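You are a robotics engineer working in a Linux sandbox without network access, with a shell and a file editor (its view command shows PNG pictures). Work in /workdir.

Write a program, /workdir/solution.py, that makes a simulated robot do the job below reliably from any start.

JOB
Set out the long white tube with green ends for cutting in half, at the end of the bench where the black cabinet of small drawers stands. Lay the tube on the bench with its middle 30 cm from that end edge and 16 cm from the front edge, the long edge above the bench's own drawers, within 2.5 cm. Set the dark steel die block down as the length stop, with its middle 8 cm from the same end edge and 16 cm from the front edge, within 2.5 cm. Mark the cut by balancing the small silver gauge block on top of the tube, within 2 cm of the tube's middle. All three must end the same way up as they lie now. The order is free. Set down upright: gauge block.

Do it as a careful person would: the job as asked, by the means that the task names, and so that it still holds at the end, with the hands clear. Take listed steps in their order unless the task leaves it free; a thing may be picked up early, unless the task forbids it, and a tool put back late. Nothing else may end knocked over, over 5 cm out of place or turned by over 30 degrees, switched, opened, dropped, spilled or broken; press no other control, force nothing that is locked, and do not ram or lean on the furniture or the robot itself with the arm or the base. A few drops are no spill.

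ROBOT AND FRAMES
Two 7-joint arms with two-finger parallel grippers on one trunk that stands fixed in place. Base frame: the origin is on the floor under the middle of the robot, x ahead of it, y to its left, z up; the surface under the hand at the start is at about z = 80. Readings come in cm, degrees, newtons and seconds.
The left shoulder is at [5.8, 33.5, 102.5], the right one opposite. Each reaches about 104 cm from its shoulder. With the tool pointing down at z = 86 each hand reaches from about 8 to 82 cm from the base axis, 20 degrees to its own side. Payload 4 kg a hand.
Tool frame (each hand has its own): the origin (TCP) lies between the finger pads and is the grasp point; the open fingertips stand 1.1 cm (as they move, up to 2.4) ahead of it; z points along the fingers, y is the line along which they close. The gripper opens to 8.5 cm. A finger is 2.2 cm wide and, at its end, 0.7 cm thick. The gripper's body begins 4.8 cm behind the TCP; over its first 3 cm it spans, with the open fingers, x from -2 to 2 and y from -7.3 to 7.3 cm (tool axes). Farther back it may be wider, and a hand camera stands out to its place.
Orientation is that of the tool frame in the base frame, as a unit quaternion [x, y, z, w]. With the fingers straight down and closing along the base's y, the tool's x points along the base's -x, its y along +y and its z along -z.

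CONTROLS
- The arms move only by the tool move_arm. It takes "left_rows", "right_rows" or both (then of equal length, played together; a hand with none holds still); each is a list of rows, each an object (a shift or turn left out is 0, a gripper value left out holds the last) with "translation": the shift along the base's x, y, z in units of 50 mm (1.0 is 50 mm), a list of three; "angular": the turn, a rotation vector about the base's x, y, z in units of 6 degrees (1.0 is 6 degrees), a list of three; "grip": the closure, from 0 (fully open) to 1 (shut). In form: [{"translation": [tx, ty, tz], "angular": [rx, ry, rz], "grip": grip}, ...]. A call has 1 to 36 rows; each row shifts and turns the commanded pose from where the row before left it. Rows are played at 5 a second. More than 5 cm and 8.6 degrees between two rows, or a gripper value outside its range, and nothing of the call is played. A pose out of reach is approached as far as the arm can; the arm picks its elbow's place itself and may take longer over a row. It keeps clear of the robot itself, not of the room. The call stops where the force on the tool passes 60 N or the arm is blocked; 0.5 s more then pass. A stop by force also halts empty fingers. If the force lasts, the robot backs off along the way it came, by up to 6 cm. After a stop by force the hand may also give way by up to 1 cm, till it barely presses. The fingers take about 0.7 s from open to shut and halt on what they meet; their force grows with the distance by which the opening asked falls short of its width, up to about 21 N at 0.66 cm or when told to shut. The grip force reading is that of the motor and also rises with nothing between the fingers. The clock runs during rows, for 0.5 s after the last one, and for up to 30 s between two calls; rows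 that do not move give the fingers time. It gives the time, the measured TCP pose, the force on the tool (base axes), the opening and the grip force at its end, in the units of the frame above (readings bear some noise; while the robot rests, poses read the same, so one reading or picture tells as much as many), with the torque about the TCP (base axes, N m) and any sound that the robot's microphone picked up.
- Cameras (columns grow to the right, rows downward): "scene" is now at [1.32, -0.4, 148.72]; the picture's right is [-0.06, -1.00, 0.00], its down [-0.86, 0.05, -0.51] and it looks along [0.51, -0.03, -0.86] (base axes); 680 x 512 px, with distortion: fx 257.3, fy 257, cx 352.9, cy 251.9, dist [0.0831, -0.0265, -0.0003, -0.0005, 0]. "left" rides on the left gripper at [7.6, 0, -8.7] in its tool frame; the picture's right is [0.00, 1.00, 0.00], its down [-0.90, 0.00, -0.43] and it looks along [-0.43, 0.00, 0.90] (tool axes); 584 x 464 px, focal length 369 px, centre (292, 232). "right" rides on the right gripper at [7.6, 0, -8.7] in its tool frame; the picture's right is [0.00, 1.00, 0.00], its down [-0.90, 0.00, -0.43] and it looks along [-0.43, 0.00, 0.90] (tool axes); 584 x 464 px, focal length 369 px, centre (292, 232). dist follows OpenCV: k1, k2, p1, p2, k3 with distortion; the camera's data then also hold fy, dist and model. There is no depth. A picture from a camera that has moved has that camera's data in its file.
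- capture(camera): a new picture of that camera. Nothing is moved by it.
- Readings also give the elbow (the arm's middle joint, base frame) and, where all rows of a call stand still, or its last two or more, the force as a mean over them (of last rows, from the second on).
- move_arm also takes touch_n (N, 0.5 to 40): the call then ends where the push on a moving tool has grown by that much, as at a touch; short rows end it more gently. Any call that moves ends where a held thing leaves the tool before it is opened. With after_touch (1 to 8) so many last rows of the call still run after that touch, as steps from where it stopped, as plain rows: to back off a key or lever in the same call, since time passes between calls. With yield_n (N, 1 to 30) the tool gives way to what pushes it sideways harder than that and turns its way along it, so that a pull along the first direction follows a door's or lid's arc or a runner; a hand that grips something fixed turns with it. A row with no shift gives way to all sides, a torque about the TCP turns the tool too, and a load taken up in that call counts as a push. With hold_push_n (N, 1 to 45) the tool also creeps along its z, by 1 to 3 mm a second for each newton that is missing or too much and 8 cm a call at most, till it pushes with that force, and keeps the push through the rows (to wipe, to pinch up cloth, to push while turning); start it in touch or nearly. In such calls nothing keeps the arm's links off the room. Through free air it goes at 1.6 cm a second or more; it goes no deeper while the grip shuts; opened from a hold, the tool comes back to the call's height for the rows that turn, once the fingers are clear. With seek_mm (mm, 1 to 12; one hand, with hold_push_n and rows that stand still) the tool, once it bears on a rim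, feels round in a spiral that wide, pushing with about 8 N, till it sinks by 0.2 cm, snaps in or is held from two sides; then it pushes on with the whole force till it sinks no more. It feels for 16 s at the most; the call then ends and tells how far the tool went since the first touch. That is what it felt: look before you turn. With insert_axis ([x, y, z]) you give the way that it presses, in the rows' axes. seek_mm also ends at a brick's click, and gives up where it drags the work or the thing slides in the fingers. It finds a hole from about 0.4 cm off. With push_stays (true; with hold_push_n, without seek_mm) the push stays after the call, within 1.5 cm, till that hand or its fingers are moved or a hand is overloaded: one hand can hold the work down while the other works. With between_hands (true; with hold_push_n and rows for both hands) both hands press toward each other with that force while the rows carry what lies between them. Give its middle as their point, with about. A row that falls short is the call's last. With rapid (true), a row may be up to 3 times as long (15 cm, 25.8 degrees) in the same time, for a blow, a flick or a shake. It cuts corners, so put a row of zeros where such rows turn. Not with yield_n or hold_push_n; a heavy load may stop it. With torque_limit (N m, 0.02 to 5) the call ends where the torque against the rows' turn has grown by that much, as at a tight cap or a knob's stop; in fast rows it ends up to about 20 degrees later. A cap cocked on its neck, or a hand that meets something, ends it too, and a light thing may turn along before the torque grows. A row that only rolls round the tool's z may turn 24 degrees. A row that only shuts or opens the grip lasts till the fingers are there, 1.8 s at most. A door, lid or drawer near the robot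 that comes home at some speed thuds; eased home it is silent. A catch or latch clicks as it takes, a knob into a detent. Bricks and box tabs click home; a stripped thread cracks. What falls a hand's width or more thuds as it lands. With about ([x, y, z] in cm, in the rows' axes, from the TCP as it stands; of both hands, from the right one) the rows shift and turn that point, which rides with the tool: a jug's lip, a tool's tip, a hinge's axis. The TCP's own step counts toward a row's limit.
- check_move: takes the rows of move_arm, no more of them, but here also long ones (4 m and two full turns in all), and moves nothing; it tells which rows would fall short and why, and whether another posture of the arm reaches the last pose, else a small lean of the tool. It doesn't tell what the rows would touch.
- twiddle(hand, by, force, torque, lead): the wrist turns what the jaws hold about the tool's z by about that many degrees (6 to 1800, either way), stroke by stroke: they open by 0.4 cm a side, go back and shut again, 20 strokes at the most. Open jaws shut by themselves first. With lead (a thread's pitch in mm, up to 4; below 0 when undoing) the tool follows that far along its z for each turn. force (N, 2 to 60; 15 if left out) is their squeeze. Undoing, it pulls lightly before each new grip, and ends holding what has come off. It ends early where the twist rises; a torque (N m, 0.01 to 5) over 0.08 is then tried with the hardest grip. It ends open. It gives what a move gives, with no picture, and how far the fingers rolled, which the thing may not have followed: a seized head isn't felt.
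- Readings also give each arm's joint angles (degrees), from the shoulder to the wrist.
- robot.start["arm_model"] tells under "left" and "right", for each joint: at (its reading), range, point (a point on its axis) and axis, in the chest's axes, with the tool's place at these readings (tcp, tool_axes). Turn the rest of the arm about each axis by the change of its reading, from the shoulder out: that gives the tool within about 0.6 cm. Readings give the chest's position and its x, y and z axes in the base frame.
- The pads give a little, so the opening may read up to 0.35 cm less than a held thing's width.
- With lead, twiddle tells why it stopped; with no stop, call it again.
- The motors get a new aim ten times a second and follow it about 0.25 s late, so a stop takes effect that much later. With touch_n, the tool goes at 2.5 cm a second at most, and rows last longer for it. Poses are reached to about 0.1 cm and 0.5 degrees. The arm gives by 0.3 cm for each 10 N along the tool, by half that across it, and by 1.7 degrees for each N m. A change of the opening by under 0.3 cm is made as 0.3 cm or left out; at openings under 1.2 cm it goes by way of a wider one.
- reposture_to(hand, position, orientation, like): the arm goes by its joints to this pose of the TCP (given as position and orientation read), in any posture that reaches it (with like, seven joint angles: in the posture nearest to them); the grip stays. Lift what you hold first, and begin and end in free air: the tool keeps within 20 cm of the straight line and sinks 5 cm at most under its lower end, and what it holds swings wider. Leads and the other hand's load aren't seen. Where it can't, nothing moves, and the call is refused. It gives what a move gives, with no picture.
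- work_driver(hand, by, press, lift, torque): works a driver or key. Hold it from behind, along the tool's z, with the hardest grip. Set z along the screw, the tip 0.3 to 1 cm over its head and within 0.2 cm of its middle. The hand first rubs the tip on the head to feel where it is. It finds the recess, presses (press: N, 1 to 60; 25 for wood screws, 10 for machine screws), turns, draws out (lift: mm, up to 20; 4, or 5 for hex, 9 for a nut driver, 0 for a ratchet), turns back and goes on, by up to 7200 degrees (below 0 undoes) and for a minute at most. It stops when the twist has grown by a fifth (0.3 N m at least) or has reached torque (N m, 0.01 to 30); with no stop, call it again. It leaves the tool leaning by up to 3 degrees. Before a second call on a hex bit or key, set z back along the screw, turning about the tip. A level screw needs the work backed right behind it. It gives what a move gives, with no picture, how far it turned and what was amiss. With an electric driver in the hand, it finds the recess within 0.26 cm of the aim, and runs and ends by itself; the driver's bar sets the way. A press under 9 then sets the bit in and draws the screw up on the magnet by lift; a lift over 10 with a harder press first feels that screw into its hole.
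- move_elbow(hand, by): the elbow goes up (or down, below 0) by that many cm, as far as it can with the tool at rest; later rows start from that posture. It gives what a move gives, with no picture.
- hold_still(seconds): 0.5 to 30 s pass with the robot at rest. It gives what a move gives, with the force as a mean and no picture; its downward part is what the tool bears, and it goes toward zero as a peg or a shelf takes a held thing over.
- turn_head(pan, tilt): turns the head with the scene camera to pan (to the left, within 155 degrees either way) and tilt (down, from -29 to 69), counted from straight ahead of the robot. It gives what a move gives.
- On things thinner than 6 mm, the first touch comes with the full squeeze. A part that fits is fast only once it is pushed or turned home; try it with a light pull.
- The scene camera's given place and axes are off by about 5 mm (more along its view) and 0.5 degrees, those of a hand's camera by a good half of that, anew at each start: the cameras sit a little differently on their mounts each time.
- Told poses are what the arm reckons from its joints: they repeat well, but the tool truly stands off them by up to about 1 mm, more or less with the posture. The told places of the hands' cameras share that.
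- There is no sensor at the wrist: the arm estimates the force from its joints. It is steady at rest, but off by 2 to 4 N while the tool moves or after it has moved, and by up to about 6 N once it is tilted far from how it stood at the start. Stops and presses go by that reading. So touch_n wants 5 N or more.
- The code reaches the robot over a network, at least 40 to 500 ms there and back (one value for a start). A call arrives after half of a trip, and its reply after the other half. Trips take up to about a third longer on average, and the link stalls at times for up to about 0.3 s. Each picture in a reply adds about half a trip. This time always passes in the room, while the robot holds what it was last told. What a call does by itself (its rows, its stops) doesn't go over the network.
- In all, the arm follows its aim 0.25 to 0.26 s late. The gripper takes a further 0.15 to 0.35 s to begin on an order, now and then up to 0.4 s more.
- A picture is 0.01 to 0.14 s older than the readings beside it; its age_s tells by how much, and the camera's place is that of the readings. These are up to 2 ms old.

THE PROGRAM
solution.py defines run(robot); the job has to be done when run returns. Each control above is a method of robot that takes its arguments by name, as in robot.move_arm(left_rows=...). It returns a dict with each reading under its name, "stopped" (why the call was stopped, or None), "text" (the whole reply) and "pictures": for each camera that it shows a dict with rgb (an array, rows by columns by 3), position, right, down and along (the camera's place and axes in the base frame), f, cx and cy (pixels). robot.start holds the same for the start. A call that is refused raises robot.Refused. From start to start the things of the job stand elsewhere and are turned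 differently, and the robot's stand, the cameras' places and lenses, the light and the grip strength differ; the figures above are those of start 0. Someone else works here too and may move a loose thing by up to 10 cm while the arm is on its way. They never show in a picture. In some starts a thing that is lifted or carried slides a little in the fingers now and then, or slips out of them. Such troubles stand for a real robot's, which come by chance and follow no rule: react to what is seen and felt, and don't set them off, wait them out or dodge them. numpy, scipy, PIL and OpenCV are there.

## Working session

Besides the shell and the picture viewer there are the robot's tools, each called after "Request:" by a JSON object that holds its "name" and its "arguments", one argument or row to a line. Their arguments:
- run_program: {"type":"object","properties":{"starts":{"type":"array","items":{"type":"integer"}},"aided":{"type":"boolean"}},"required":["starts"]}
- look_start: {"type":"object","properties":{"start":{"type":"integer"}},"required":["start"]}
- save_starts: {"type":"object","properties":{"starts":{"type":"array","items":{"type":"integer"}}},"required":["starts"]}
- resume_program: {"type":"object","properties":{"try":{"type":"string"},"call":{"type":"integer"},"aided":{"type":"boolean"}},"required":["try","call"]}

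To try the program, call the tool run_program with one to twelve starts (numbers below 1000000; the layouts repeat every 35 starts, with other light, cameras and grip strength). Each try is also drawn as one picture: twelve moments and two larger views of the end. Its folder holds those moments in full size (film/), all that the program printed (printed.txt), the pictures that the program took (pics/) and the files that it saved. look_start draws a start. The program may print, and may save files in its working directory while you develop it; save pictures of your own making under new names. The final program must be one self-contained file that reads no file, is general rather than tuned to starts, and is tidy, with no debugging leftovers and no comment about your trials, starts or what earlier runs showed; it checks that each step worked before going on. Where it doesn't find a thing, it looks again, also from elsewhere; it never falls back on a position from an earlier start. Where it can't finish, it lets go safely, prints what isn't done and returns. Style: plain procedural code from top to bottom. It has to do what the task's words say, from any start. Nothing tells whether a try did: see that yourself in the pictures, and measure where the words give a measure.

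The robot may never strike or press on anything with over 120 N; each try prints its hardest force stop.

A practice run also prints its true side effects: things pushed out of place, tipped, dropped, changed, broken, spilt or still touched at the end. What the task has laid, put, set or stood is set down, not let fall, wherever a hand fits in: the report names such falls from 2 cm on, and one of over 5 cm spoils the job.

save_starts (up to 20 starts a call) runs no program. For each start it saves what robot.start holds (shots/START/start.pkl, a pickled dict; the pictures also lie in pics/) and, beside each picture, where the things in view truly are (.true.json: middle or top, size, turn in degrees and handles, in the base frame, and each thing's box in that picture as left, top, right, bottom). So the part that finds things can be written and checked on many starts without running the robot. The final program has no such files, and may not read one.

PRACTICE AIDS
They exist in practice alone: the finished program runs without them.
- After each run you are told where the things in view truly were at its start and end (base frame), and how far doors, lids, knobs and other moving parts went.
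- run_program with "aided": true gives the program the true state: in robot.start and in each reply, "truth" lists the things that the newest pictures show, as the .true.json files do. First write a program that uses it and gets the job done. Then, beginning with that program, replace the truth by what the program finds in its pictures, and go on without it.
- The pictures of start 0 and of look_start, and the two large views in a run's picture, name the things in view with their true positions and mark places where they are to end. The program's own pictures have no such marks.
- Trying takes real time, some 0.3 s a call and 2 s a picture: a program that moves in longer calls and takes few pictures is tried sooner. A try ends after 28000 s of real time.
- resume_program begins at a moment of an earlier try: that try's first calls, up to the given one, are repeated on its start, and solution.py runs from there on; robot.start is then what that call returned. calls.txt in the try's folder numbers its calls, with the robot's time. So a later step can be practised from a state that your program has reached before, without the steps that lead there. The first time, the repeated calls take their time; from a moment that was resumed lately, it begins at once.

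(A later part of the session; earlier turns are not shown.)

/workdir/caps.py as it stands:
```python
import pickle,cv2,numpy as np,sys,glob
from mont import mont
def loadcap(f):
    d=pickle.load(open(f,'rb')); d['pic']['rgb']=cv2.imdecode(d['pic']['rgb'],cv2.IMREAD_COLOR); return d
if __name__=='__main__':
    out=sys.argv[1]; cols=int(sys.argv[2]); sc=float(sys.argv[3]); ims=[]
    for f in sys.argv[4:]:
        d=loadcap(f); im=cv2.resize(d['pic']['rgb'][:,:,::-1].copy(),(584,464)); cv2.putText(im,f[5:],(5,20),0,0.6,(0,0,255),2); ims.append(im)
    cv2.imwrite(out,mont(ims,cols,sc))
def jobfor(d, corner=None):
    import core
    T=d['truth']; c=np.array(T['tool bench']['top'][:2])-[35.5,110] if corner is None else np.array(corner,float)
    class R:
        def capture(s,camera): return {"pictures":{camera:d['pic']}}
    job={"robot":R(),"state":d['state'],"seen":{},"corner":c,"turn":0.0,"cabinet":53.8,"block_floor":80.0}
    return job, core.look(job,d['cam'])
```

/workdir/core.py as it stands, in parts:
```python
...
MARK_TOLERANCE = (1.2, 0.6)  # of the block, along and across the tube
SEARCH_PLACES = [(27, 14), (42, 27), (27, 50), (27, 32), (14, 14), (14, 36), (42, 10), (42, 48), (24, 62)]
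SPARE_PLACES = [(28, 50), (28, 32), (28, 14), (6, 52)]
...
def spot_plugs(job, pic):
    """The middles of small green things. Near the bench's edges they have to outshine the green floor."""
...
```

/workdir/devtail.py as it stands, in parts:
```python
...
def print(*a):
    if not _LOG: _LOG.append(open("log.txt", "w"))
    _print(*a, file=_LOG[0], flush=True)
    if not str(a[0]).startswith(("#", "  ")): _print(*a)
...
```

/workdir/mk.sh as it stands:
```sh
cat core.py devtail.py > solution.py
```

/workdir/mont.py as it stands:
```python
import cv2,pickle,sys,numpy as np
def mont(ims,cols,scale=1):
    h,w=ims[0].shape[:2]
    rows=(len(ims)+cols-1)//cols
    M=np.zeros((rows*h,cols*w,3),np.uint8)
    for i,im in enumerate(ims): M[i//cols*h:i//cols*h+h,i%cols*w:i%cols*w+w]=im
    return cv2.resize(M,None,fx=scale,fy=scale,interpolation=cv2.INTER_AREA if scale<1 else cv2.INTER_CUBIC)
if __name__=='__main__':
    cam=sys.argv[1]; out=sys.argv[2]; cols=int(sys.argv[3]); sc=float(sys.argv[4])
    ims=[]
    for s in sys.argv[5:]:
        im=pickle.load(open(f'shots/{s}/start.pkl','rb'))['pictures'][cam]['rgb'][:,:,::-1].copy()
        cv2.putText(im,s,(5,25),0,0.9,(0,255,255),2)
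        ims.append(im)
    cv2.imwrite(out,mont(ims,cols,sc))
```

```bash
cd /workdir; grep -E 'spot_box block|TRUE gauge|lower|inspect' runs/020_start719/log.txt | cut -c1-130; sed -n 8,32p runs/020_start722/log.txt | cut -c1-130;  python caps.py view/a.png 3 0.7 runs/020_start722/cap_0{10,13,16,18,21}.pkl $(ls runs/020_start722/cap_02[2-5].pkl | head -1)
```

```text
   TRUE gauge block [47.6, 12.9, 81.0] 55.0 tilt 0 [80.0, 82.0]
  >#13 spot_box block [47.62 12.86] 50.0 err [ 0.02 -0.04] -5.0 score 0.61
  >#22 lower True
  >#32 lower True
  >#57 lower True
  >#64 spot_box block [36.71 -0.97] 90.0 err [-10.89 -13.87] 35.0 score 0.28
  >#66 spot_box block [36.92 -9.32] 90.0 err [-10.68 -22.22] 35.0 score 0.31
  >#66 inspect_tube True
  >#68 spot_box block [47.57 12.88] 55.0 err [-0.03 -0.02] 0.0 score 0.61
  >#71 spot_box block [47.4  12.63] 52.0 err [-0.2  -0.27] -3.0 score 0.77
   TRUE gauge block [47.7, 12.9, 81.0] 52.0 tilt 0 [80.0, 82.0]
   TRUE gauge block [45.6, 8.3, 81.0] 61.0 tilt 0 [80.0, 82.0]
  >#77 spot_box block [35.42  1.08] 96.0 err [-10.18  -7.22] 35.0 score 0.34
  >#79 spot_box block [36.94 -9.34] 89.0 err [ -8.66 -17.64] 28.0 score 0.33
  >#79 inspect_tube True
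  >#81 spot_box block [45.83  7.96] 65.0 err [ 0.23 -0.34] 4.0 score 0.60
  >#83 spot_box block [45.6   8.25] 65.0 err [-0.   -0.05] 4.0 score 0.74
  >#86 spot_box block [45.52  8.07] 63.0 err [-0.08 -0.23] 2.0 score 0.49
   TRUE gauge block [45.6, 8.3, 81.0] 64.0 tilt 0 [80.0, 82.0]
   TRUE gauge block [40.6, -4.7, 81.6] 90.0 tilt 0 [80.6, 82.6]
   TRUE gauge block [39.5, -4.6, 81.0] 90.0 tilt 0 [80.0, 82.0]
  >#94 spot_box block [ 37.18 -14.8 ] 91.0 err [ -2.32 -10.2 ] 1.0 score 0.25
  >#96 spot_box block [36.95 -9.3 ] 89.0 err [-2.55 -4.7 ] -1.0 score 0.31
  >#96 inspect_tube True
  >#99 spot_box block [39.27 -5.09] 87.0 err [-0.23 -0.49] -3.0 score 0.81
  >#103 spot_box block [39.33 -4.82] 87.0 err [-0.17 -0.22] -3.0 score 0.80
   TRUE gauge block [39.5, -4.6, 81.0] 87.0 tilt 0 [80.0, 82.0]
   TRUE gauge block [40.0, -2.7, 81.0] 93.0 tilt 0 [80.0, 82.0]
  >#109 spot_box block [35.39 -2.78] 85.0 err [-4.61 -0.08] -8.0 score 0.32
  >#111 spot_box block [36.93 -9.32] 89.0 err [-3.07 -6.62] -4.0 score 0.32
  >#111 inspect_tube True
  >#114 spot_box block [39.76 -3.07] 93.0 err [-0.24 -0.37] 0.0 score 0.82
  >#118 spot_box block [39.82 -2.77] 97.0 err [-0.18 -0.07] 4.0 score 0.75
   TRUE gauge block [40.0, -2.8, 81.0] 97.0 tilt 0 [80.0, 82.0]
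   TRUE gauge block [41.1, 0.6, 81.0] 110.0 tilt 0 [80.0, 82.0]
  >#124 spot_box block [34.89  6.3 ] 117.0 err [-6.21  5.7 ] 7.0 score 0.16
  >#126 spot_box block [36.96 -9.33] 89.0 err [-4.14 -9.93] -21.0 score 0.30
  >#126 inspect_tube True
  >#129 spot_box block [40.91  0.21] 109.0 err [-0.19 -0.39] -1.0 score 0.84
  >#133 spot_box block [41.11  0.36] 112.0 err [ 0.01 -0.24] 2.0 score 0.62
   TRUE gauge block [41.1, 0.6, 81.0] 112.0 tilt 0 [80.0, 82.0]
   TRUE gauge block [40.5, -4.7, 82.7] 90.0 tilt 0 [81.7, 83.7]
   TRUE gauge block [36.1, -4.8, 84.0] 90.0 tilt 0 [83.0, 85.0]
   TRUE gauge block [36.1, -4.8, 82.4] 90.0 tilt 1 [81.4, 83.4]
  >#139 lower True
  >#143 spot_box block [36.13 -4.84] 89.0 err [ 0.03 -0.04] -1.0 score 0.73
  >#145 spot_box block [35.89 -4.79] 92.0 err [-0.21  0.01] 2.0 score 0.75
  >#145 inspect_tube True
  >#153 spot_box block [36.19 -4.84] 92.0 err [ 0.09 -0.04] 2.0 score 0.69
  >#155 spot_box block [35.92 -4.8 ] 92.0 err [-0.18 -0.  ] 2.0 score 0.78
  >#155 inspect_tube True
#5 t=9.7 right n=7  [37.54, -18.61, 102.94] w 8.51 gf 0.1 F [-0.1, -0.1, -0.7]  
  >#6 spot_corner (array([ 24.82385881, -30.20650537]), np.float64(0.0))
#7 t=12.1 right n=4  [49.89, -16.34, 103.02] w 8.51 gf 0.1 F [-0.3, 1.4, -2.0]  
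  >#8 spot_box die [ 53.48 -26.  ] 144.0 err [-0.12 -0.3 ] 0.0 score 0.95
#9 t=15.0 right n=4  [54.95, -3.36, 102.96] w 8.51 gf 0.0 F [0.3, 1.1, -0.8]  
  >#10 spot_tube None
#11 t=19.4 right n=13  [35.86, -41.98, 108.07] w 8.51 gf 0.0 F [0.8, 2.1, -1.0]  
#12 t=22.7 left n=8  [50.03, 19.8, 103.01] w 8.51 gf 0.1 F [0.0, -1.5, 2.1]  
  >#13 spot_tube None
#14 t=26.6 left n=8  [36.17, 41.86, 107.91] w 8.51 gf 0.0 F [1.9, -2.1, 2.5]  
#15 t=31.0 right n=14  [49.92, 1.61, 103.17] w 8.51 gf 0.0 F [-0.4, 0.3, -0.7]  
  >#16 spot_tube None
#17 t=34.1 right n=7  [36.82, -16.26, 102.92] w 8.51 gf 0.0 F [1.5, 0.9, 0.4]  
  >#18 spot_tube None
#19 t=38.2 right n=8  [36.2, -41.86, 108.02] w 8.51 gf 0.1 F [1.4, -0.9, -0.6]  
#20 t=42.1 left n=11  [36.99, 5.94, 103.01] w 8.51 gf 0.0 F [0.4, -1.2, 1.9]  
  >#21 spot_tube None
#22 t=46.8 left n=11  [36.02, 41.81, 107.99] w 8.51 gf 0.2 F [-1.1, 0.2, 1.0]  
#23 t=50.3 right n=9  [54.78, -20.43, 102.96] w 8.51 gf 0.0 F [-0.1, 1.7, 1.8]  
  >#24 spot_tube [73.79 -5.73] 90.2 err [-0.31 -0.23] 0.2
#25 t=53.8 right n=9  [35.97, -41.96, 108.07] w 8.51 gf 0.1 F [0.9, 1.1, -0.2]  
#26 t=56.3 left n=8  [50.0, 19.66, 103.03] w 8.51 gf 0.2 F [-0.6, -0.9, 1.7]  
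  >#27 spot_box block [52.7  22.55] 39.0 err [-0.1   0.05] -2.0 score 0.76
#28 t=59.9 left n=8  [35.9, 42.09, 107.98] w 8.51 gf 0.1 F [0.1, -0.3, 1.2]  
#29 t=62.2 right n=7  [51.47, -25.95, 102.87] w 8.51 gf 0.0 F [-1.4, 1.4, 0.1]  
```

View /workdir/view/a.png

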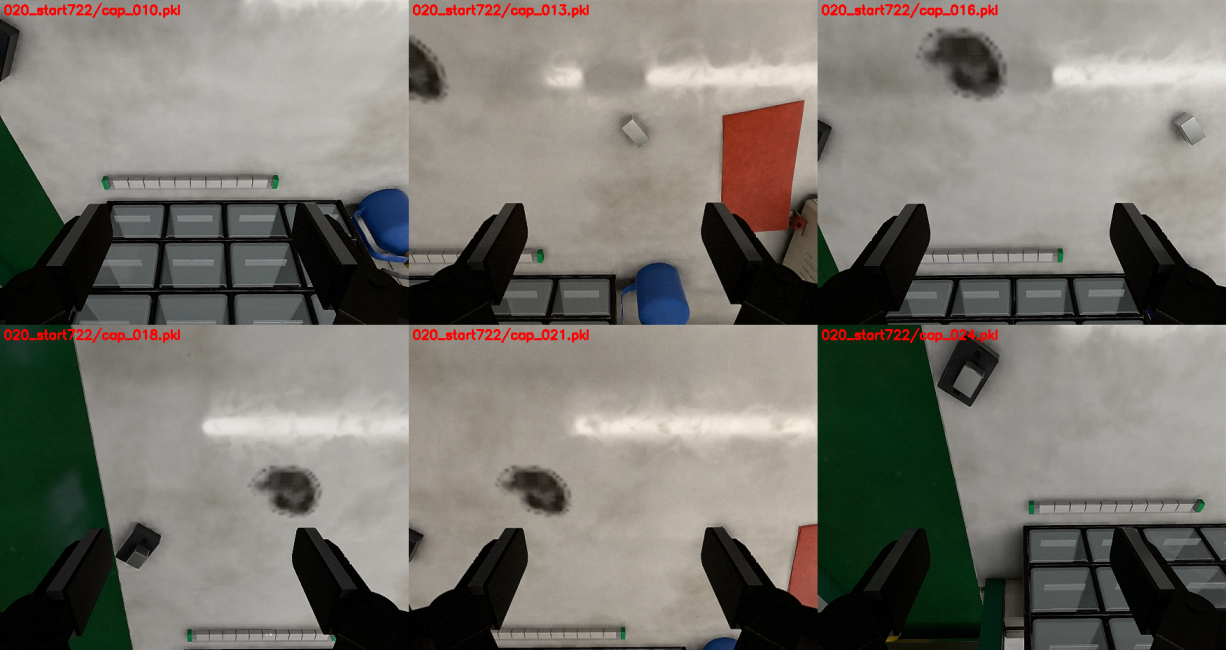

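```bash
cd /workdir; cat > t4.py <<'E'
import core,cv2,numpy as np
from caps import *
from mont import mont
ims=[]
for f in ['runs/020_start722/cap_010.pkl','runs/019_start704/cap_039.pkl','runs/019_start704/cap_042.pkl','runs/020_start722/cap_024.pkl']:
    d=loadcap(f); job,pic=jobfor(d); job['cabinet']=54.7
    print(core.spot_plugs(job,pic))
    im=pic['rgb'][:,:,::-1].copy(); im[pic['free']<0.5,2]=200; ims.append(im)
cv2.imwrite('view/a.png',mont(ims,2,1.0))
E
python t4.py
```

```text
Traceback (most recent call last):
  File "/workdir/t4.py", line 6, in <module>
    d=loadcap(f); job,pic=jobfor(d); job['cabinet']=54.7
                          ~~~~~~^^^
  File "/workdir/caps.py", line 12, in jobfor
    T=d['truth']; c=np.array(T['tool bench']['top'][:2])-[35.5,110] if corner is None else np.array(corner,float)
                             ~^^^^^^^^^^^^^^
KeyError: 'tool bench'
```

View /workdir/view/a.png

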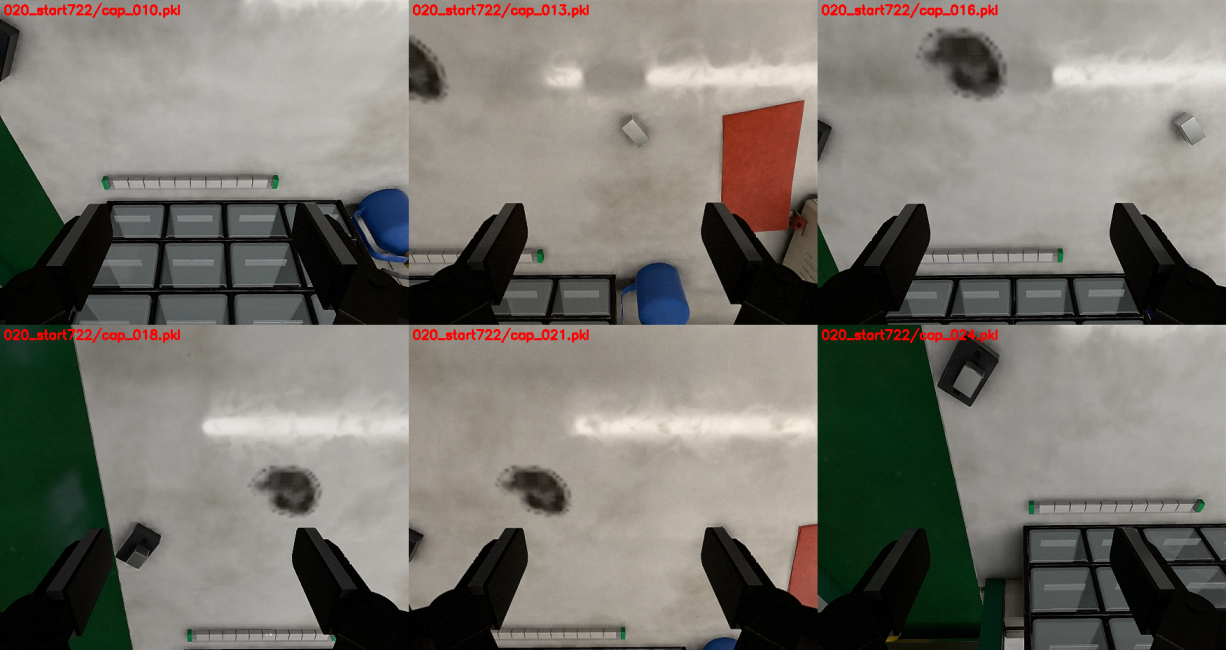

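```bash
cd /workdir; sed -i "s/job,pic=jobfor(d);/job,pic=jobfor(d,(25,-30) if '722' in f else (30,-25));/" t4.py; python t4.py
```

```text
[array([73.76410256,  7.48333333])]
[array([75.63778802, 12.15069124])]
[array([75.67161572, 11.78995633])]
[array([ 73.83387097, -18.98064516]), array([73.72328767,  7.52511416])]
```

View /workdir/view/a.png

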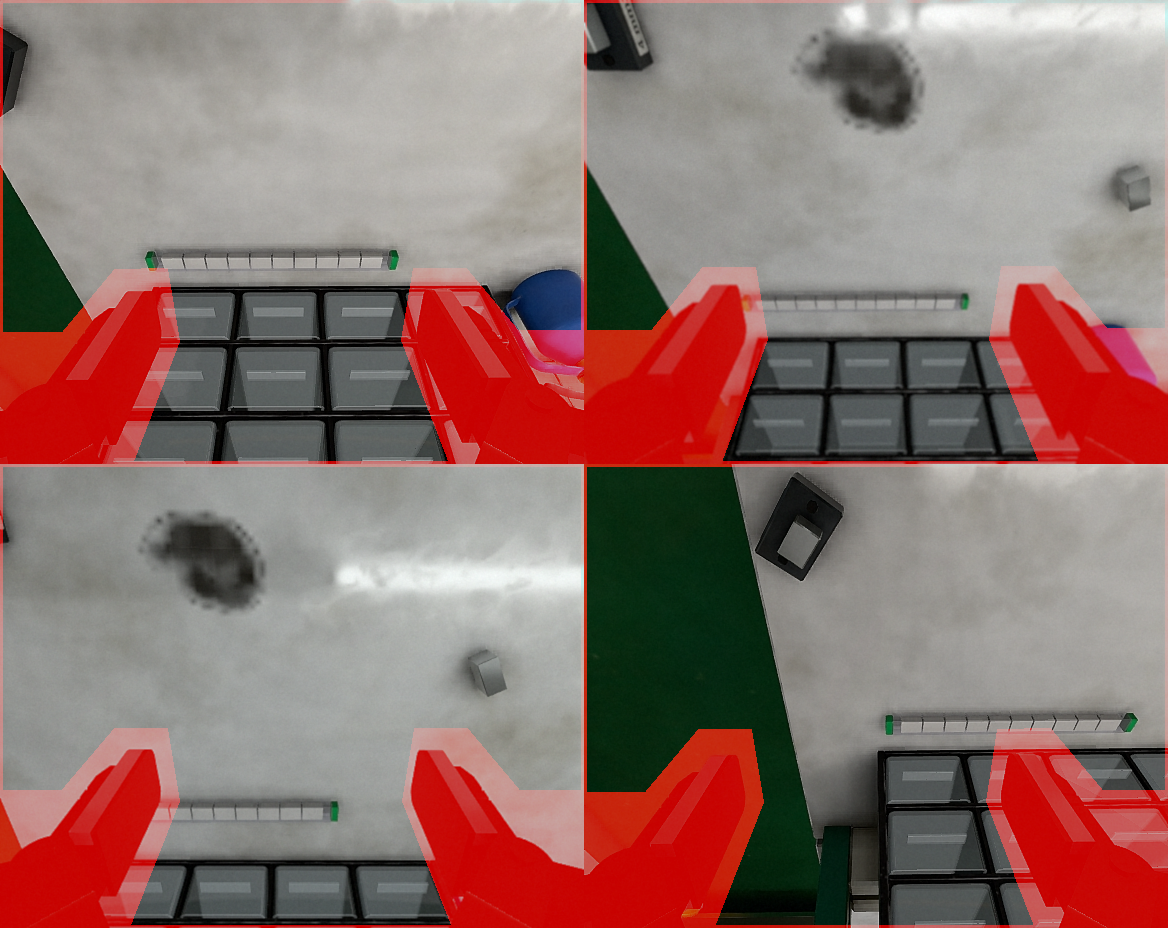

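```bash
cd /workdir; python - <<'E'
s=open('core.py').read()
s=s.replace("SEARCH_PLACES = [(27, 14), (42, 27), (27, 50), (27, 32), (14, 14), (14, 36), (42, 10), (42, 48), (24, 62)]",
"SEARCH_PLACES = [(27, 14), (42, 27), (27, 50), (27, 32), (49, 27), (14, 14), (14, 36), (42, 10), (42, 48), (24, 62)]")
open('core.py','w').write(s)
E
awk 'length>120' core.py; sh mk.sh
```

```text
(no output)
```

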